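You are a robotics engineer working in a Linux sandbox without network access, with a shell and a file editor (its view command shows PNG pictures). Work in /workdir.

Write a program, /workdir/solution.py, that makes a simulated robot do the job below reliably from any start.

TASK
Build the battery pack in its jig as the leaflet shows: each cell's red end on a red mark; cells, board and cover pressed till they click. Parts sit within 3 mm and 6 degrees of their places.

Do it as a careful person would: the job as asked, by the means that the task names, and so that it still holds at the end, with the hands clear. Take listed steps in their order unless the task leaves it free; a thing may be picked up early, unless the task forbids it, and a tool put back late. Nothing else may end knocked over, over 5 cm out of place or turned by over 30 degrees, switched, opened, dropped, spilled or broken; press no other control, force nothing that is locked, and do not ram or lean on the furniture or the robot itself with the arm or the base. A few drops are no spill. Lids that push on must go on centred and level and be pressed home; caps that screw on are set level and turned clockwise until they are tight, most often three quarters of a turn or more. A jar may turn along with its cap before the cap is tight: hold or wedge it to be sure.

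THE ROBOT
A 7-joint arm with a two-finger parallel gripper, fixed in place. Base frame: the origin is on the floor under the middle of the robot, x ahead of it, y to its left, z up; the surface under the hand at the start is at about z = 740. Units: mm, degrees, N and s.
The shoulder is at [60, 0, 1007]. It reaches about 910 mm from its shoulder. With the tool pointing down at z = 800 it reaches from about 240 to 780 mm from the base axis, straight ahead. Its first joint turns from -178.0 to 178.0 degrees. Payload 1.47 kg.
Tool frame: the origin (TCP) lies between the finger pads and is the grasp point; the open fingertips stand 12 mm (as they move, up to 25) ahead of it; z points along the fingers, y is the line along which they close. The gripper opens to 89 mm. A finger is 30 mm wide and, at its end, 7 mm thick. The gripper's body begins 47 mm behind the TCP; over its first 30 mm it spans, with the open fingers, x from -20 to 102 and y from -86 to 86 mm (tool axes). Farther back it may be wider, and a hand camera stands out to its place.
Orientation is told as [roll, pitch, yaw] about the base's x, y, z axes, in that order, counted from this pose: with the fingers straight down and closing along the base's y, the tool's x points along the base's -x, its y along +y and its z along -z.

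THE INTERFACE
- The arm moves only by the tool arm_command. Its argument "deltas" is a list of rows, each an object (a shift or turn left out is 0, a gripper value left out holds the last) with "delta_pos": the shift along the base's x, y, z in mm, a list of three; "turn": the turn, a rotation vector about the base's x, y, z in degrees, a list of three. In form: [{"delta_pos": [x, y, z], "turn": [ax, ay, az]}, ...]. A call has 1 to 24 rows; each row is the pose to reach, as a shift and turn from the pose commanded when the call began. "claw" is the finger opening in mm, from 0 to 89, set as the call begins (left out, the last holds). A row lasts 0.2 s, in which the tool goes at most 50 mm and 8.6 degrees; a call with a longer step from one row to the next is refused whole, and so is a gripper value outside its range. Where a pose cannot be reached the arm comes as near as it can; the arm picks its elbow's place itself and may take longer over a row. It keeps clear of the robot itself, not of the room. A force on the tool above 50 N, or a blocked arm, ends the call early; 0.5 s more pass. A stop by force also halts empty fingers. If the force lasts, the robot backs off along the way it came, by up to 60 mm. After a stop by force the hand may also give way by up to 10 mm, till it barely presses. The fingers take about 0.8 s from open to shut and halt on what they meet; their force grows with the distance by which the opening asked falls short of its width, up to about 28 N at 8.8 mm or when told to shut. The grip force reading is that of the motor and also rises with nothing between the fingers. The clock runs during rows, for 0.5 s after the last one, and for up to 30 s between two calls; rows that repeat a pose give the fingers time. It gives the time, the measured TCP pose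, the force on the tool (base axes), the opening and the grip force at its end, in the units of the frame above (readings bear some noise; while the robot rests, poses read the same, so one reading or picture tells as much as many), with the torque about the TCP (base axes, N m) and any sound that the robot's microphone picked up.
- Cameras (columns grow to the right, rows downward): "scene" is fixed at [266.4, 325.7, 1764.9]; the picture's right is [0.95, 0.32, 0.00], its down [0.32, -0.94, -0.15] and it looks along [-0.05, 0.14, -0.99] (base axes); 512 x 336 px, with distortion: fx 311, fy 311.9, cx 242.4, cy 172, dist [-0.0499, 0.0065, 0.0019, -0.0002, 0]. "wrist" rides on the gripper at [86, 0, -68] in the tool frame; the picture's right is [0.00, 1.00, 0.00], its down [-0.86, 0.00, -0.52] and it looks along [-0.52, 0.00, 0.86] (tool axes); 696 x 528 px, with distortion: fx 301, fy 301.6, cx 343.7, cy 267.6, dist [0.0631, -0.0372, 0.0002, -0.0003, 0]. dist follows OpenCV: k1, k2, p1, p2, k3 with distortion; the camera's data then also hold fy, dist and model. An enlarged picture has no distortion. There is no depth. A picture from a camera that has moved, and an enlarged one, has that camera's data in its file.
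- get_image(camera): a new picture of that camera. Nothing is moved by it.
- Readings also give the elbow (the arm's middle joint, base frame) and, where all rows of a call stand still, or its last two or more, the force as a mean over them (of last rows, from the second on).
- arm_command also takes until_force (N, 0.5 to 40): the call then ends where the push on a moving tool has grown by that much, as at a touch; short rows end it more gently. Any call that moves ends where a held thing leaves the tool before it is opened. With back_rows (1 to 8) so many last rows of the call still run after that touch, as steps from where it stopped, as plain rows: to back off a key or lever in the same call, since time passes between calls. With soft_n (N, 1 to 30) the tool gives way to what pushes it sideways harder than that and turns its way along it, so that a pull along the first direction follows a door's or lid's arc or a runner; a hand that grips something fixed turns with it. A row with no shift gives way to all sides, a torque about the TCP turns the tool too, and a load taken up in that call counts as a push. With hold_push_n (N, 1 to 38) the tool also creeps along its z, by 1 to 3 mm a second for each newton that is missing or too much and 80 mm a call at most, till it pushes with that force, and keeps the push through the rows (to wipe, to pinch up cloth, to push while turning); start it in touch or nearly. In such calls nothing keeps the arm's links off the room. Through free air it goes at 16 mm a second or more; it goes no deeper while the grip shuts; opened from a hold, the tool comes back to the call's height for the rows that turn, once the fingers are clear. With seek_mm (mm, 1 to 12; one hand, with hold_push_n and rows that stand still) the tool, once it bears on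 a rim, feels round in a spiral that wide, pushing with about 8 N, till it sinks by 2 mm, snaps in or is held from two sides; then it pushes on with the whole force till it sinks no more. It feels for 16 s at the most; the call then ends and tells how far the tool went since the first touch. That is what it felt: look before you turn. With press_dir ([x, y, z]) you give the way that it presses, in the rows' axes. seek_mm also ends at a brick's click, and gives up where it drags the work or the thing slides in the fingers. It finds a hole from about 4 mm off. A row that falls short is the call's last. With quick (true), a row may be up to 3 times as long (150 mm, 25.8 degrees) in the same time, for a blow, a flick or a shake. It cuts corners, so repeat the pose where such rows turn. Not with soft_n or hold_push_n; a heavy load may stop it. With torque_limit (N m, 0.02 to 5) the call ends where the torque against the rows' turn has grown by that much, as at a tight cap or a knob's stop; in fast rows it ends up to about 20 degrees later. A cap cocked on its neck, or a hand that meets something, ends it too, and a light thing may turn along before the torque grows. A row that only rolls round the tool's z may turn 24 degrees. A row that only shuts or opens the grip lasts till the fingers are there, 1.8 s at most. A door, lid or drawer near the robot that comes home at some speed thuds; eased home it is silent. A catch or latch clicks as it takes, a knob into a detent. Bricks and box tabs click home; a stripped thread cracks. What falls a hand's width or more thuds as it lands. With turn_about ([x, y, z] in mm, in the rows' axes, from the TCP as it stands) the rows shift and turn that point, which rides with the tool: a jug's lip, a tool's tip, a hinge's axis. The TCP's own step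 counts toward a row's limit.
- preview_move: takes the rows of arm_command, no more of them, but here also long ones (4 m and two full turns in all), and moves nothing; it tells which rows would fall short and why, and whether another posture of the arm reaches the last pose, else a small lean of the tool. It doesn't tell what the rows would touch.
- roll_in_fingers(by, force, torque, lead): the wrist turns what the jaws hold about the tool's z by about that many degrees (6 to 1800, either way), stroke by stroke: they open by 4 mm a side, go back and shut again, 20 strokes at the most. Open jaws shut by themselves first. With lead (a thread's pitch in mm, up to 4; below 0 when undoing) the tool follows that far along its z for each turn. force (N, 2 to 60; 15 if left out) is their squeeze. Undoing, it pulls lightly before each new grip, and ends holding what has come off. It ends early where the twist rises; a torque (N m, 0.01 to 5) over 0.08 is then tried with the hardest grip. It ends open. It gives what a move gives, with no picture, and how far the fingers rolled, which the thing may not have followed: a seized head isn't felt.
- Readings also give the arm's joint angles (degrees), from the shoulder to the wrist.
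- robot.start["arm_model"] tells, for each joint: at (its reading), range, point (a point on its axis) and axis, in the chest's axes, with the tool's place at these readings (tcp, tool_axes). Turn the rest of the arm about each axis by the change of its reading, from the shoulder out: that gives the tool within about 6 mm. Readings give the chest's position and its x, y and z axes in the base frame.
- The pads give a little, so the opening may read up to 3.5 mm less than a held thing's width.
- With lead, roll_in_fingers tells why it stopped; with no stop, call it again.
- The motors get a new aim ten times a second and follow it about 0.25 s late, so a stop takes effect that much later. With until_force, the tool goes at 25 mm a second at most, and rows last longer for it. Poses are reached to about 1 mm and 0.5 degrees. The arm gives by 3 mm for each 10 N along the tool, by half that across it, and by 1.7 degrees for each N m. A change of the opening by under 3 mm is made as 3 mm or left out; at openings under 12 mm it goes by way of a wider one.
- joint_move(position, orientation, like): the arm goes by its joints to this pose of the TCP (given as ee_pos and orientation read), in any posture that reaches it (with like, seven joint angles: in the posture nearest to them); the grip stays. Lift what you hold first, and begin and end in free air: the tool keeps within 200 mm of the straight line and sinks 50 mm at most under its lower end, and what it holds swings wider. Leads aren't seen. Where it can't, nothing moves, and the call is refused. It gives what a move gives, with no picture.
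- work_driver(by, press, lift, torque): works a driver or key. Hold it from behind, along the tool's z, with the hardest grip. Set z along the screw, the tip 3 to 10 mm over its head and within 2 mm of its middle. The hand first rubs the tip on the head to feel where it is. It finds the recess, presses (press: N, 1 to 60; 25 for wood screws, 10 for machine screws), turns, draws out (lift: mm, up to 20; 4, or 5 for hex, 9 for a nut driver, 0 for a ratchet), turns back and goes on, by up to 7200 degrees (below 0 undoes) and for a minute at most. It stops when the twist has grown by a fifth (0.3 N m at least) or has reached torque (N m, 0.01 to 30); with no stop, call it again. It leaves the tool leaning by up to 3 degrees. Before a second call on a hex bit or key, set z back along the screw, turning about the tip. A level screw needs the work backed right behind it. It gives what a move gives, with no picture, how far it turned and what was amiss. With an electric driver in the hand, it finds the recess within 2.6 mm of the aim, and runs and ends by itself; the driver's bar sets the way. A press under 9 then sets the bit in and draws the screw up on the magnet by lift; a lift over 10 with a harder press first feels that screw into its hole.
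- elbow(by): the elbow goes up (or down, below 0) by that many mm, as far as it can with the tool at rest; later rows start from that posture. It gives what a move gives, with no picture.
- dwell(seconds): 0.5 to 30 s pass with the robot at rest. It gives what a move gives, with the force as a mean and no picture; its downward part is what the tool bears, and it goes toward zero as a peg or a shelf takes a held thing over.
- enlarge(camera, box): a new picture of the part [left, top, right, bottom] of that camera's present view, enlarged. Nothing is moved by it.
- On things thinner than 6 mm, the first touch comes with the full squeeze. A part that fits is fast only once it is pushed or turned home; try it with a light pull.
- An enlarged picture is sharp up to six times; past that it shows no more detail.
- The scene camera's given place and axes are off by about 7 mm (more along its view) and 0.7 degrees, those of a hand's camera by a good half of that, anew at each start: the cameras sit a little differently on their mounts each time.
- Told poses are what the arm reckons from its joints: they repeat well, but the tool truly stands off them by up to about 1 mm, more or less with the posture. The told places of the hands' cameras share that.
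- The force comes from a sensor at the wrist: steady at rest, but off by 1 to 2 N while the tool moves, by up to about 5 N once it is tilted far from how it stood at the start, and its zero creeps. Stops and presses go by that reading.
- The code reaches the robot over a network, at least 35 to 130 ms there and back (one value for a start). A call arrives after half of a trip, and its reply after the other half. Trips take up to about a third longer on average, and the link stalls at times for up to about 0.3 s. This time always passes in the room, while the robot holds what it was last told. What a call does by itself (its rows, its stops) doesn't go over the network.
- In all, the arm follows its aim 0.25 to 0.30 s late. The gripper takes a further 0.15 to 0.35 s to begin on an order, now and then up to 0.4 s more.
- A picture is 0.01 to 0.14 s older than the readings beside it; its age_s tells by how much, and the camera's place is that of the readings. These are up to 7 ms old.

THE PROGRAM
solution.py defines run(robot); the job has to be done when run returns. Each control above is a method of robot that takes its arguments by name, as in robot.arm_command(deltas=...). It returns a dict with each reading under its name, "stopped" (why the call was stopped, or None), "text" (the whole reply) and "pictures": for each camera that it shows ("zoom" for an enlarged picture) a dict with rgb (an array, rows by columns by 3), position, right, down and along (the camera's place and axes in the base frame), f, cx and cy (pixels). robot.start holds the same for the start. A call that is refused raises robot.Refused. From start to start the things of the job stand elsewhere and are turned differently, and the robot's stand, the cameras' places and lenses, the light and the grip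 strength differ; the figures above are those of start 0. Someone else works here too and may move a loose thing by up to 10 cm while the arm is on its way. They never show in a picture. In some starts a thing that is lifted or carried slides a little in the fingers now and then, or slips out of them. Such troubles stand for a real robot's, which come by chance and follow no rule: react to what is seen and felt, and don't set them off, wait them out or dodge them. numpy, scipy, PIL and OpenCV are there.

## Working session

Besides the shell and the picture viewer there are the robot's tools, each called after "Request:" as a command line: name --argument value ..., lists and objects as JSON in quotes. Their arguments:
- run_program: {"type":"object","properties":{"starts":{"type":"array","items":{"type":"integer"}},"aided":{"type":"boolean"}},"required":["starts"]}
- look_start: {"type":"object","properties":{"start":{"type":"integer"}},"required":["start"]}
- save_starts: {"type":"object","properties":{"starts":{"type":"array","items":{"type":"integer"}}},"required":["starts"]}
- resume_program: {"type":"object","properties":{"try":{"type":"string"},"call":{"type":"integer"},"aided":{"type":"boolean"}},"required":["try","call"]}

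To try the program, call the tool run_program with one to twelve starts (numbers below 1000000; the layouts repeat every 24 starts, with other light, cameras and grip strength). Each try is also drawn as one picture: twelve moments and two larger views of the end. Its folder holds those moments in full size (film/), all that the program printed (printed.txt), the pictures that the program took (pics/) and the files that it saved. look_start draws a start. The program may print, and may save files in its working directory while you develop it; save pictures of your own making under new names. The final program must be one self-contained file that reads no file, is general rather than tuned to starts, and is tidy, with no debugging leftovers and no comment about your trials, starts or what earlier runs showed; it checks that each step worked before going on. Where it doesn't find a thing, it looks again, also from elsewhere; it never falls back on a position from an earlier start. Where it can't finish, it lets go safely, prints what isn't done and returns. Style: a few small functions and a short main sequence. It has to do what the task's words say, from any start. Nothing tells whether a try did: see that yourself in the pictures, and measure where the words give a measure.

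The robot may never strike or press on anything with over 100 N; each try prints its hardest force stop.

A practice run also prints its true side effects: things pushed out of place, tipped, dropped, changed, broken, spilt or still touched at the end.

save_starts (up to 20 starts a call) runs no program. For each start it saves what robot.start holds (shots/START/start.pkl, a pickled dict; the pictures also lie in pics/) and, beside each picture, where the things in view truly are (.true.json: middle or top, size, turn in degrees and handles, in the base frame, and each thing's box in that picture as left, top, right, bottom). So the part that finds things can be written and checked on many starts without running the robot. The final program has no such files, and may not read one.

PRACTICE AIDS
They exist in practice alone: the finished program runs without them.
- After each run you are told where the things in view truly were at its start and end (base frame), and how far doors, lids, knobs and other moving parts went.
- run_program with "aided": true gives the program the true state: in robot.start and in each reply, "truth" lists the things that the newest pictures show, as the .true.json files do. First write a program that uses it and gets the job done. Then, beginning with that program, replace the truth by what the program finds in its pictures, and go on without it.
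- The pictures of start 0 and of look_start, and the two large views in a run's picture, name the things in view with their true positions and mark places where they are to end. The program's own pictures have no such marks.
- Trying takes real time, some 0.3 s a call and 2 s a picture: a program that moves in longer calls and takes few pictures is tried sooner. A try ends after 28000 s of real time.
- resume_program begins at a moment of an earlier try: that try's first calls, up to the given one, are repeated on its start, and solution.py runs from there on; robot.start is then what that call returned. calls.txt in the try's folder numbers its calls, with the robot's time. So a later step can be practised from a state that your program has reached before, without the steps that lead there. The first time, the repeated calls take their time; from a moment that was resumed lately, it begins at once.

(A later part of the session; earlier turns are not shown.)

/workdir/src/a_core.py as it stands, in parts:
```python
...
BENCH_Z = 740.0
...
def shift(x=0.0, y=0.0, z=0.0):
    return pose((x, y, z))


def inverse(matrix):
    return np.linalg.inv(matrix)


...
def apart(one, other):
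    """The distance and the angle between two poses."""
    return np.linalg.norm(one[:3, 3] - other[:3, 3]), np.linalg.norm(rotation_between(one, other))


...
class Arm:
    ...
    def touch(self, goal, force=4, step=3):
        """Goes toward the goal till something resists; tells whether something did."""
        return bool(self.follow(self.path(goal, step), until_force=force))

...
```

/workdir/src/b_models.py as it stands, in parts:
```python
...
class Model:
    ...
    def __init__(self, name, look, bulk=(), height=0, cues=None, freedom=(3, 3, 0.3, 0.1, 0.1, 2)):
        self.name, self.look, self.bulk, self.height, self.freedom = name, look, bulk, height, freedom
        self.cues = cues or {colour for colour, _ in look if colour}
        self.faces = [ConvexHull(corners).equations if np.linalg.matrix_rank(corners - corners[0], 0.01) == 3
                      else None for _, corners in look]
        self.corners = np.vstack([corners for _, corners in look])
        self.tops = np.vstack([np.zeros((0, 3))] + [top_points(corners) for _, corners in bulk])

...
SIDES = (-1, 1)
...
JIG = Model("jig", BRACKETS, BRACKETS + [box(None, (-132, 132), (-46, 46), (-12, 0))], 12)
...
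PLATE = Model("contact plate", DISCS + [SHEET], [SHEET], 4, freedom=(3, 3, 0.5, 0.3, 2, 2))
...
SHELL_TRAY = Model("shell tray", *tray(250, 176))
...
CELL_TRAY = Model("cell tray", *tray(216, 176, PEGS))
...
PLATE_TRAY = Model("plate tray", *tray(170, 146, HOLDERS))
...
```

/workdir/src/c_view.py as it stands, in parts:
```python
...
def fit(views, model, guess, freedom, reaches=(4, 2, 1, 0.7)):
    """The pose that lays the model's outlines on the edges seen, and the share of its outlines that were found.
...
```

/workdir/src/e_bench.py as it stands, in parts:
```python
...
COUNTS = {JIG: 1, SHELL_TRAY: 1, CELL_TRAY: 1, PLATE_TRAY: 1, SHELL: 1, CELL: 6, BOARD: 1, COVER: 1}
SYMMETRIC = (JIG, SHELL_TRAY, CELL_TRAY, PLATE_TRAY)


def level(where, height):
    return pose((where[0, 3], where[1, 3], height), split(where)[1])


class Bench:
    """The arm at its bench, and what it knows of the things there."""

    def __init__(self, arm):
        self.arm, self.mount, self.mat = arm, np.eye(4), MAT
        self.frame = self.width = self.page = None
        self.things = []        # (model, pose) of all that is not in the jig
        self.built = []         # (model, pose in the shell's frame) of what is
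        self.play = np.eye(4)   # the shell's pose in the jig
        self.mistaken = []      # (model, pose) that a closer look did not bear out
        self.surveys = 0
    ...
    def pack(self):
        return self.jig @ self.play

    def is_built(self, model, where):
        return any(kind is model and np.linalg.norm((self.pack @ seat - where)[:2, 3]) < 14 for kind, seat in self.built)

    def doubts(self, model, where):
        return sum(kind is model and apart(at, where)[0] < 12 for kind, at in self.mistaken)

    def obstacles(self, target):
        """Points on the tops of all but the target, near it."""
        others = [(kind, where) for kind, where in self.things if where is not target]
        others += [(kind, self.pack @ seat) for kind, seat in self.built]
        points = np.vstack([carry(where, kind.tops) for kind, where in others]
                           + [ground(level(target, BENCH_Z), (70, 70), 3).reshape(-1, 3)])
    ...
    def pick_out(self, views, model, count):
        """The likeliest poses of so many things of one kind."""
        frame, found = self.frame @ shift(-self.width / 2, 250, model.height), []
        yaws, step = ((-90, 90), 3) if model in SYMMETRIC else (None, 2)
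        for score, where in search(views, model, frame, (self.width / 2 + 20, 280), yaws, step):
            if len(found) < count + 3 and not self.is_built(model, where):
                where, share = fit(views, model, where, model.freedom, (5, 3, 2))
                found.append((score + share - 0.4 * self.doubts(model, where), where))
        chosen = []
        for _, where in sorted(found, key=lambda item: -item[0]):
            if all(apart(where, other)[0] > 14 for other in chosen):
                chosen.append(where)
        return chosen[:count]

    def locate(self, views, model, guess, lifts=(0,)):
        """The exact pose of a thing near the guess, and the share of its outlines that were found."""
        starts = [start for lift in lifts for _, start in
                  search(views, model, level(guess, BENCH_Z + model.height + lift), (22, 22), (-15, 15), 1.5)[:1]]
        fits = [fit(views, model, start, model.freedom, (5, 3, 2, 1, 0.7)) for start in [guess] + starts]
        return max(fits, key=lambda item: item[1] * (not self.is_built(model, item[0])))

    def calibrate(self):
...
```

```bash
cd /workdir; cat src/f_job.py; cat dev/wrap.py; cat dev/sum.py; cat mk.sh
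```

```text
# ---------------------------------------------------------------- the job

STEPS = ([(SHELL, shift())] + [(PLATE, shift(x, 0, 2.5)) for x in SLOTS] + [(CELL, shift(x, y, 11.3)) for x, y in BAYS]
         + [(BOARD, shift(z=20.5)), (COVER, shift(z=11))])
PRESS_SPOTS = {CELL: (0, 0, 9.1), BOARD: (14, 0, 13), COVER: (-20, 0, 15)}
ASIDE = ((0, 0), (0, 0), (0.6, 0.4), (-0.6, -0.4), (0.6, -0.4), (-0.6, 0.4), (1.3, 0), (-1.3, 0), (0, 1), (0, -1))
LIFTS = {PLATE: (), CELL: (0, 8, 18), BOARD: (0, 4, 8, 13, 30), SHELL: (0, 10), COVER: (0, 22)}


def places(bench, model, seat):
    """The poses in which a part is rightly seated."""
    return [bench.pack @ seat @ pose(yaw=yaw) for yaw in (ACROSS if model is PLATE else (0,))]


def plan(bench, model, where, seat, failed, limit=np.inf, near=None):
    """The cost of the best grasp for a thing, and that grasp; None if none costs less than the limit."""
    points, best = bench.obstacles(where), (limit, None)
    for grasp in sorted(GRASPS[model], key=lambda grasp: grasp.cost):
        if grasp.cost >= best[0]:
            break
        tool = where @ grasp.tool
        cost = grasp.cost + 40 * bench.doubts(model, where)
        cost += 0 if near is None else min(apart(tool, near)[1] / 15, 1.5)
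        cost += sum(5 * np.exp(-sum(apart(tool, other)) / 8) for other in failed)
        cost += 1.5 * max(3 - grasp.clearance(carry(inverse(tool), points)), 0) ** 2
        if cost < best[0]:
            cost += max(bench.strain(backed(tool, back), grasp.opening) for back in (0, 100))
        if cost < best[0] and grasp.direct:
            cost += min(6, *(bench.strain(place @ inverse(grasp.hold), grasp.width + 9)
                             for place in places(bench, model, seat)))
        if cost < best[0]:
            best = cost, grasp
    return best


def choose(bench, model, seat, failed):
    """The thing of this kind that is easiest to take, and the grasp for it."""
    limit, choice = np.inf, None
    for where in bench.poses(model):
        cost, grasp = plan(bench, model, where, seat, failed, limit)
        if grasp:
            limit, choice = cost, (where, grasp)
    if choice is None:
        raise Trouble(f"no {model.name} is in sight")
    return choice


def examine(bench, model, where, grasp):
    """Measures a thing from two places over its grasp; the hand ends at the lower one."""
    tool, views = where @ grasp.tool, []
    aside = min((backed(tool, 100) @ shift(y=55 * side) for side in SIDES),
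                key=lambda look: bench.strain(look, grasp.opening) - bench.room(look, grasp.opening) / 1000)
    bench.travel(aside, claw=grasp.opening)
    views.append(bench.view_of(model, where, 22))
    bench.arm.move(backed(tool, 45), settle=2)
    views.append(bench.view_of(model, where, 22))
    found, share = bench.locate(views, model, where, LIFTS[model])
    if share < 0.45 or bench.is_built(model, found):
        bench.mistaken.append((model, where))
        raise Trouble(f"the {model.name} is not where it was seen")
    return bench.update(model, where, found)


def take(bench, model, where, grasp, seat, failed):
    """Grips a thing; returns where it lay, the grasp, and its pose in the hand."""
    arm = bench.arm
    looked = where @ grasp.tool
    try:
        where = examine(bench, model, where, grasp)
        grasp = plan(bench, model, where, seat, failed, near=looked)[1]
    finally:
        failed.append(where @ grasp.tool)
    tool = where @ grasp.tool
    if max(apart(tool, looked)) > 15:
        bench.travel(backed(tool, 100), claw=grasp.opening)
    arm.move(backed(tool, 24), 15, settle=1, claw=grasp.opening)
    if arm.touch(tool, 5) and apart(arm.tool, tool)[0] > 2:
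        raise Trouble(f"the fingers met something at the {model.name}")
    arm.grip(grasp.width - 11)
    if not -2.5 < arm.opening - grasp.width < 1.5:
        arm.grip(grasp.opening)
        raise Trouble(f"the fingers did not shut on the {model.name}")
    bench.forget(model, where)
    x, _, z = carry(inverse(arm.tool), tool[:3, 3])
    return where, grasp, shift(x, 0, z) @ grasp.hold


def check_hold(bench, model, hold):
    """The held thing's pose in the hand: as before, unless a picture shows that it has slid."""
    expected = bench.arm.tool @ hold
    seen, share = fit([bench.view_of(model, expected, 10)], model, expected, (4, 1, 2, 0.5, 6, 0.5), (6, 4, 2, 1, 0.7))
    distance, angle = apart(seen, expected)
    return inverse(bench.arm.tool) @ seen if share > 0.4 and (distance > 1.6 or angle > 2.5) else hold


def lower(bench, goal, depth):
    """Lowers the hand from over the goal till it touches something or is so far below the goal."""
    bench.arm.move(shift(z=22) @ goal, 15)
    bench.arm.touch(shift(z=-depth) @ goal, 3, 1.5)


def let_go(bench, grasp):
    bench.arm.grip(grasp.width + 9)
    bench.arm.move(shift(z=28) @ bench.arm.aim, 14)


def free_spot(bench, model, hold):
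    """The pose on the shell's tray that leaves a thing farthest from all else and is easy to reach."""
    def crowding(where):
        points = carry(inverse(where), bench.obstacles(where))
        gaps = np.abs(points[points[:, 2] > 5, :2]) - np.abs(model.corners[:, :2]).max(axis=0)
        return bench.strain(where @ inverse(hold), 72) - gaps.max(axis=1).min(initial=25)

    spots = [level(at, BENCH_Z + 4) @ pose((x, y, 0), yaw) for at in bench.poses(SHELL_TRAY)
             for x in ((0,) if model in (SHELL, COVER) else (0, 45, -45)) for y in (44, -44) for yaw in ACROSS]
    return min(spots, key=crowding) @ shift(z=-model.corners[:, 2].min()) if spots else None


def put_down(bench, model, where, grasp, hold):
    goal = where @ inverse(hold)
    bench.travel(raised(goal, CARRY_Z))
    lower(bench, goal, 2)
    let_go(bench, grasp)
    bench.things.append((model, where))


def insert(bench, model, seat, grasp, hold):
    """Lowers the held part into its seat and lets go; tries a little aside where it bears on a rim."""
    arm = bench.arm
    place = min(places(bench, model, seat), key=lambda at: bench.strain(at @ inverse(hold), grasp.width + 9))
    rest = max(11 - seat[2, 3] - grasp.low, 0) if bench.built else 0
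    for x, y in ASIDE:
        bench.travel(raised(place @ inverse(hold), CARRY_Z))
        hold = check_hold(bench, model, hold)
        lower(bench, place @ shift(x, y) @ inverse(hold), -rest - 0.5 if rest > 0.5 else 1.5)
        if (arm.tool @ hold - place)[2, 3] < rest + (2.4 if model is BOARD else 3):
            return let_go(bench, grasp)
    raise Trouble(f"the {model.name} does not go into its seat")


def press(bench, model, place, snaps):
    """Presses a seated part with the shut fingers, harder and harder, till it clicks."""
    arm = bench.arm
    goal = min((place @ pose(PRESS_SPOTS[model], yaw) @ shift(z=fingertip(0)) @ DOWNWARD for yaw in ACROSS),
               key=lambda tool: apart(tool, arm.aim)[1])
    arm.move(shift(z=12) @ goal, 15, settle=3, claw=0)
    if not arm.touch(shift(z=-3) @ goal, 3, 1.5) or (arm.tool - goal)[2, 3] > 4:
        raise Trouble(f"the {model.name} does not lie in its seat")
    for force in (8, 12, 16, 20, 26, 32, 38):
        if arm.snaps == snaps:
            arm.command([{"delta_pos": [0, 0, 0]}] * 6, hold_push_n=force)
    arm.aim = arm.tool
    arm.follow([shift(z=height) @ arm.aim for height in (8, 20, 32)])
    arm.aim = arm.tool
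    if arm.snaps == snaps:
        raise Trouble(f"the {model.name} did not click")


def sits(bench, model, seat):
    """Looks closely, from either end if need be, whether the part lies in its seat."""
    place = bench.pack @ seat
    shown = (RIDGE if model is PLATE else model).among([(kind, inverse(seat) @ at) for kind, at in bench.built[1:]])
    looks = [level(place, place[2, 3] + 85) @ pose(yaw=yaw) @ DOWNWARD for yaw in ACROSS]
    for look in sorted(looks, key=lambda tool: bench.strain(tool, 89) + apart(tool, bench.arm.aim)[1] / 180):
        bench.travel(look, claw=89)
        seen, share = fit([bench.view_of(model, place, 12)], shown, place, (2, 2, 0.5, 0.5, 2, 2), (3, 2, 1, 0.7))
        distance, angle = apart(seen, place)
        if share > 0.35 and distance < 2.8 and angle < 5:
            return True
    return False


def bring(bench, model, seat, failed):
    """Fetches a part and lays it into its seat; one that can only be had awkwardly is laid down and taken anew."""
    where, grasp = choose(bench, model, seat, failed)
    where, grasp, hold = take(bench, model, where, grasp, seat, failed)
    spot = free_spot(bench, model, hold) if model is not PLATE else None
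    if not grasp.direct and spot is not None:
        put_down(bench, model, spot, grasp, hold)
        where, grasp, hold = take(bench, model, spot, plan(bench, model, spot, seat, [])[1], seat, [])
    try:
        insert(bench, model, seat, grasp, hold)
    except Trouble:
        if abs(bench.arm.opening - grasp.width) < 3:
            put_down(bench, model, where if spot is None else spot, grasp, hold)
        raise
    bench.mistaken += [(model, where)] * (model is PLATE)


def build(bench, model, seat, tries=7):
    """Does one step of the leaflet; after any trouble it looks at the whole bench anew and goes on from there."""
    failed, snaps = [], bench.arm.snaps
    for attempt in range(tries):
        try:
            if attempt:
                bench.survey()
            bench.inspect()
            if not (failed and sits(bench, model, seat)):
                bring(bench, model, seat, failed)
            if model in PRESS_SPOTS and bench.arm.snaps == snaps:
                press(bench, model, bench.pack @ seat, snaps)
            if not sits(bench, model, seat):
                raise Trouble(f"the {model.name} is not seen in its seat")
            bench.built.append((model, seat))
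            return
        except (Trouble, bench.arm.robot.Refused) as trouble:
            print("Trouble:", trouble)
    raise Trouble(f"the {model.name} could not be put in")


def prepare(bench, tries=4):
    """Finds the mat and the things on it, and calibrates the hand's camera."""
    for _ in range(tries):
        try:
            bench.take_bearings()
            bench.survey()
            bench.calibrate()
            bench.survey()
            return
        except (Trouble, bench.arm.robot.Refused) as trouble:
            print("Trouble:", trouble)
    raise Trouble("the work place could not be made out")


def run(robot):
    bench = Bench(Arm(robot))
    try:
        prepare(bench)
        for model, seat in STEPS:
            build(bench, model, seat)
        print("The battery pack is built.")
    except Trouble:
        print("Not done:", ", ".join(model.name for model, _ in STEPS[len(bench.built):]))


# ================= DEV WRAPPER
import time as _time, pickle as _pickle
np.set_printoptions(precision=1, suppress=True, linewidth=200)
_B = {}
def _e(a, b):
    d = inverse(b) @ a; p, y, l = split(d); return np.r_[p, l[:2], y]
def _bp(w):
    p, y, l = split(inverse(_B['b'].frame) @ w); return np.r_[p, l[:2], y]
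def _log(*a):
    _print('%5.0f #%d' % (_B['b'].arm.reading['t'], _B['n']), *a, file=_F, flush=True)
_print = print
_F = None
def print(*a):
    _print(*a); _log('>>>', *a)
_init = Bench.__init__
def _i(self, arm):
    _init(self, arm); _B['b'] = self; _B['n'] = 0; _B['rec'] = []
    class R:
        Refused = arm.robot.Refused
        def __init__(s, r): s.r = r
        def __getattr__(s, k):
            f = getattr(s.r, k)
            def g(**kw):
                _B['n'] += 1
                out = f(**kw)
                if out.get('heard') or (out.get('stopped') and 'until_force' not in kw): _log('   HEARD/STOP', out.get('heard'), out.get('stopped'), np.array(out.get('force')))
                return out
            return g
    arm.robot = R(arm.robot)
Bench.__init__ = _i
_fit = fit
def fit(views, model, guess, freedom, reaches=(4, 2, 1, 0.7)):
    r = _fit(views, model, guess, freedom, reaches); _B['fit'] = (r[1], _e(r[0], guess)); return r
def _wrap(name, after, owner=None):
    f = getattr(owner, name) if owner else globals()[name]
    def g(*a, **k):
        r = f(*a, **k); after(r, *a, **k); return r
    setattr(owner, name, g) if owner else globals().__setitem__(name, g)
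_wrap('survey', lambda r, b: _log('survey', ' | '.join('%s %s' % (m.name, np.round(_bp(w)[[0, 1, 2, 5]]).astype(int)) for m, w in b.things if m is not PLATE)), Bench)
_wrap('calibrate', lambda r, b: _log('mount', _e(b.mount, np.eye(4))), Bench)
_wrap('locate', lambda r, b, v, m, g, *a: _log('  locate', m.name, 'share %.2f' % r[1], _bp(r[0]), 'moved', _e(r[0], g)) if m.name != 'jig' or r[1] < .7 or apart(r[0], g)[0] > .6 else 0, Bench)
_wrap('inspect', lambda r, b: _log('  inspect play', np.round(_e(b.play, np.eye(4))[[0, 1, 5]], 2).tolist(), 'share %.2f' % _B['fit'][0]), Bench)
_wrap('take', lambda r, b, m, *a: _took(r[1:], b, m))
_took = (lambda r, b, m, *a: _log('  took', m.name, 'w %.1f' % b.arm.opening, 'cost %.1f' % r[0].cost, 'direct' if r[0].direct else 'STAGE', _e(r[0].tool @ DOWNWARD, np.eye(4)), 'dev', (r[1] - r[0].hold)[:3, 3], 'room %.0f stretch %.0f' % (b.room(b.arm.tool, r[0].opening), stretch(b.arm.tool))))
_wrap('check_hold', lambda r, b, m, h: _log('  hold', m.name, 'share %.2f' % _B['fit'][0], _B['fit'][1], 'w %.1f' % b.arm.opening, 'SLID' if r is not h else ''))
_wrap('touch', lambda r, a, g, *k: _log('  touch', r, 'tool-goal', a.tool[:3, 3] - g[:3, 3], 'z %.1f' % a.tool[2, 3], 'F', np.array(a.reading['force'])) if r or len(k) > 1 else 0, Arm)
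_wrap('sits', lambda r, b, m, s: _log('sits', r, m.name, 'share %.2f' % _B['fit'][0], _B['fit'][1]))

_view = Bench.view
def _v(self, points):
    v = _view(self, points); v.k = _B['k'] = _B.get('k', -1) + 1
    v.meta = (v.k, self.mount, self.mat, self.arm.tool, self.arm.opening); return v
Bench.view = _v
_fit2 = fit
def fit(views, model, guess, freedom, reaches=(4, 2, 1, 0.7)):
    r = _fit2(views, model, guess, freedom, reaches)
    import sys
    _B['rec'].append(dict(by=sys._getframe(1).f_code.co_name, n=_B['n'], views=[v.meta for v in views], name=model.name, guess=guess, freedom=freedom, reaches=reaches, result=r, built=[(m.name, s) for m, s in _B['b'].built])); return r
_run = run
def run(robot):
    global _F
    _F = open('log.txt', 'w')
    try: _run(robot)
    finally: _pickle.dump((_B['rec'], _B['b'].frame, _B['b'].width), open('rec.pkl', 'wb'))
import sys,glob,re
for d in sorted(glob.glob('/workdir/runs/%s*'%sys.argv[1]),key=lambda d:int(d.split('start')[1])):
    L=open(d+'/log.txt').read().split('\n'); out=[]
    for l in L:
        l=re.sub(r'\s+',' ',l).strip()
        m=re.search(r'touch True tool-goal \[ ?(\S+) +(\S+) +(\S+) ?\]',l)
        if 'Trouble' in l or 'SLID' in l or 'Not done' in l or 'thud' in l or ('HEARD/STOP' in l and 'snap' not in l) or 'sits False' in l: out.append(l[:int(sys.argv[2]) if len(sys.argv)>2 else 130])
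        elif m and float(m.group(3))>5: out.append('blk%s:%s'%(l.split()[1],m.group(3)))
    t=[l for l in L if l.strip()][-1].split()
    print('==',d.split('/')[-1],'BUILT' if 'is built' in ''.join(L) else 'FAILED',t[0],t[1],'stage',''.join(L).count('STAGE'),' '.join(o for o in out if o.startswith('blk')))
    for o in [o for o in out if not o.startswith('blk')][:14]: print('    ',o)
#!/bin/sh
cd /workdir && cat src/*.py dev/wrap.py > solution.py && python -c "import solution"
```

```bash
cd /workdir; python - <<'E'
import re
p='src/e_bench.py'; s=open(p).read()
s=s.replace('''    def is_built(self, model, where):
        return any(kind is model and np.linalg.norm((self.pack @ seat - where)[:2, 3]) < 14 for kind, seat in self.built)
''','''    def is_built(self, model, where):
        """Whether both ends of a thing seen there belong to parts that are already in the pack."""
        ends = [where @ shift(0.6 * side * model.size[0]) for side in SIDES]
        return all(any(kind is model and covers(model, self.pack @ seat, end, (5, 0)) for kind, seat in self.built)
                   for end in ends)

    def settled(self, model, where):
        """The pose of a thing if it lies flat on the mat or on a tray's floor."""
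        on_tray = any(kind in TRAYS and covers(kind, at, where) for kind, at in self.things)
        return level(where, BENCH_Z + 4 * on_tray - model.corners[:, 2].min())
''')
s=s.replace('''SYMMETRIC = (JIG, SHELL_TRAY, CELL_TRAY, PLATE_TRAY)
''','''TRAYS = (SHELL_TRAY, CELL_TRAY, PLATE_TRAY)
''').replace("if model in SYMMETRIC else","if model in (JIG, *TRAYS) else")
s=s.replace('''

class Bench:''','''

def covers(model, where, other, margin=(0, 0)):
    """Whether the other pose's origin lies within the thing's footprint."""
    return np.all(np.abs((inverse(where) @ other)[:2, 3]) < model.size[:2] + margin)


class Bench:''')
s=s.replace('''        return max(fits, key=lambda item: item[1] * (not self.is_built(model, item[0])))
''','''        where, share = max(fits, key=lambda item: item[1] * (not self.is_built(model, item[0])))
        flat = self.settled(model, where)
        if apart(flat, where)[0] < 2.6 and apart(flat, where)[1] < 3.5:
            return fit(views, model, flat, (3, 3, 0.1, 0.01, 0.1, 3), (2, 1, 0.7))
        return where, share
''')
open(p,'w').write(s)
p='src/b_models.py'; s=open(p).read()
s=s.replace('''        self.tops = np.vstack([np.zeros''','''        self.size = np.abs(self.corners).max(axis=0)
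        self.tops = np.vstack([np.zeros''')
open(p,'w').write(s)
p='src/f_job.py'; s=open(p).read()
s=s.replace('''    if not arm.touch(shift(z=-3) @ goal, 3, 1.5) or (arm.tool - goal)[2, 3] > 4:
''','''    arm.touch(shift(z=-6) @ goal, 3, 1.5)
    if abs((arm.tool - goal)[2, 3]) > 4:
''')
s=s.replace("np.abs(model.corners[:, :2]).max(axis=0)","model.size[:2]")
open(p,'w').write(s)
E
grep -n "touch" runs/022_start0/log.txt | sed -n 1,40p | cut -c1-120; cat dev/t_cell.py
```

```text
9:   60 #35   touch False tool-goal [0.5 0.  1.3] z 777.2 F [-0.1  1.9  2.3]
15:   88 #54   touch False tool-goal [-0.1  0.3  0.6] z 788.3 F [ 0.   0.3 -0.1]
21:  115 #73   touch False tool-goal [ 0.2 -0.   0.3] z 787.8 F [0.3 0.3 0.4]
27:  142 #92   touch False tool-goal [-0.3  0.2 -0.1] z 789.5 F [0.2 0.8 0.1]
33:  170 #111   touch True tool-goal [0.1 0.9 1.3] z 791.3 F [ 0.1  2.2 -0.3]
39:  201 #131   touch False tool-goal [ 0.7 -0.1 -0.3] z 788.7 F [ 0.5  0.1 -0.2]
40:  208 #135   touch True tool-goal [0.1 0.7 2.9] z 796.8 F [0.3 0.2 0.8]
47:  236 #154   touch False tool-goal [ 0.4  0.2 -0.1] z 790.2 F [ 0.3  0.  -0.2]
48:  243 #158   touch True tool-goal [-0.1  0.2  2.8] z 796.6 F [0.5 0.  0.8]
55:  272 #177   touch False tool-goal [-0.1  0.5  0.1] z 792.8 F [ 0.6  0.5 -0.2]
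56:  279 #181   touch True tool-goal [0.6 0.8 2.9] z 796.8 F [0.5 0.3 0.4]
63:  319 #204   touch False tool-goal [-0.2  0.2 -0.3] z 792.3 F [ 0.5  0.4 -0.3]
64:  326 #208   touch True tool-goal [-0.5 -0.1  3. ] z 796.9 F [0.4 0.2 0.7]
70:  357 #228   touch True tool-goal [0.2 0.5 2.3] z 776.2 F [ 0.5  0.5 -0.2]
74:  378 #243   touch False tool-goal [-0.2 -0.2  0. ] z 788.4 F [ 0.1  0.3 -0.3]
76:  384 #247   touch True tool-goal [-0.2  0.4  3.4] z 797.0 F [0.5 0.1 0.6]
82:  415 #267   touch False tool-goal [ 0.1  0.2 -0.1] z 792.0 F [ 0.3  0.  -0.1]
84:  421 #271   touch True tool-goal [-0.4  0.4  3.5] z 796.9 F [-0.1  0.3  0.7]
90:  454 #290   touch True tool-goal [0.5 0.5 2.7] z 803.6 F [ 0.8 -0.2  0.6]
91:  461 #294   touch True tool-goal [-0.3  0.2  3.7] z 810.7 F [ 0.8 -0.2  0.7]
98:  490 #313   touch True tool-goal [-0.2  0.4  2.9] z 790.2 F [0.5 0.9 1.2]
99:  496 #317   touch True tool-goal [-0.1  0.2  4.3] z 803.6 F [0.5 0.3 0.3]
from rec import *
def cases(runs,name='cell'):
    for run in runs:
        rec,view,frame,width=load(run); by={}
        for r in rec:
            if r['name']==name and r['by'] in('locate','<listcomp>'): by.setdefault(r['n'],[]).append(r)
        for n,rs in by.items(): yield run,n,rs,[view(v) for v in rs[0]['views']]
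RUNS=['022_start%d'%k for k in range(6)]+['021']
if __name__=='__main__':
    out=[]
    for run,n,rs,vs in cases(RUNS):
        r=max(rs,key=lambda r:r['result'][1]); w,sh=r['result']
        print(run[-2:],n,'sh %.2f z %.1f pitch %.1f'%(sh,w[2,3]-740,np.degrees(w[2,0])),'|',' '.join('%.2f/%.1f'%(q['result'][1],q['result'][0][2,3]-740) for q in rs))
        out.append((sh,[tag(draw(v,[(CELL,w)]),'%s %d %.2f'%(run[-1],n,sh)) for v in vs]))
    out.sort(key=lambda o:o[0]); mont([i for o in out[:6] for i in o[1]],'/workdir/pics/a.png',4,.7)
```

```bash
cd /workdir; python - <<'E'
p='src/e_bench.py'; s=open(p).read()
s=s.replace('''        where, share = max(fits, key=lambda item: item[1] * (not self.is_built(model, item[0])))
        flat = self.settled(model, where)
        if apart(flat, where)[0] < 2.6 and apart(flat, where)[1] < 3.5:
            return fit(views, model, flat, (3, 3, 0.1, 0.01, 0.1, 3), (2, 1, 0.7))
        return where, share
''','''        where, share = max(fits, key=lambda item: item[1] * (not self.is_built(model, item[0])))
        flat = self.settled(model, where)
        if model is not PLATE and apart(flat, where)[0] < 2.6 and apart(flat, where)[1] < 3.5:
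            where = fit(views, model, flat, (3, 3, 0.1, 0.01, 0.1, 3), (2, 1, 0.7))[0]
        return where, share
''')
open(p,'w').write(s)
E
./mk.sh
```

```text
(no output)
```

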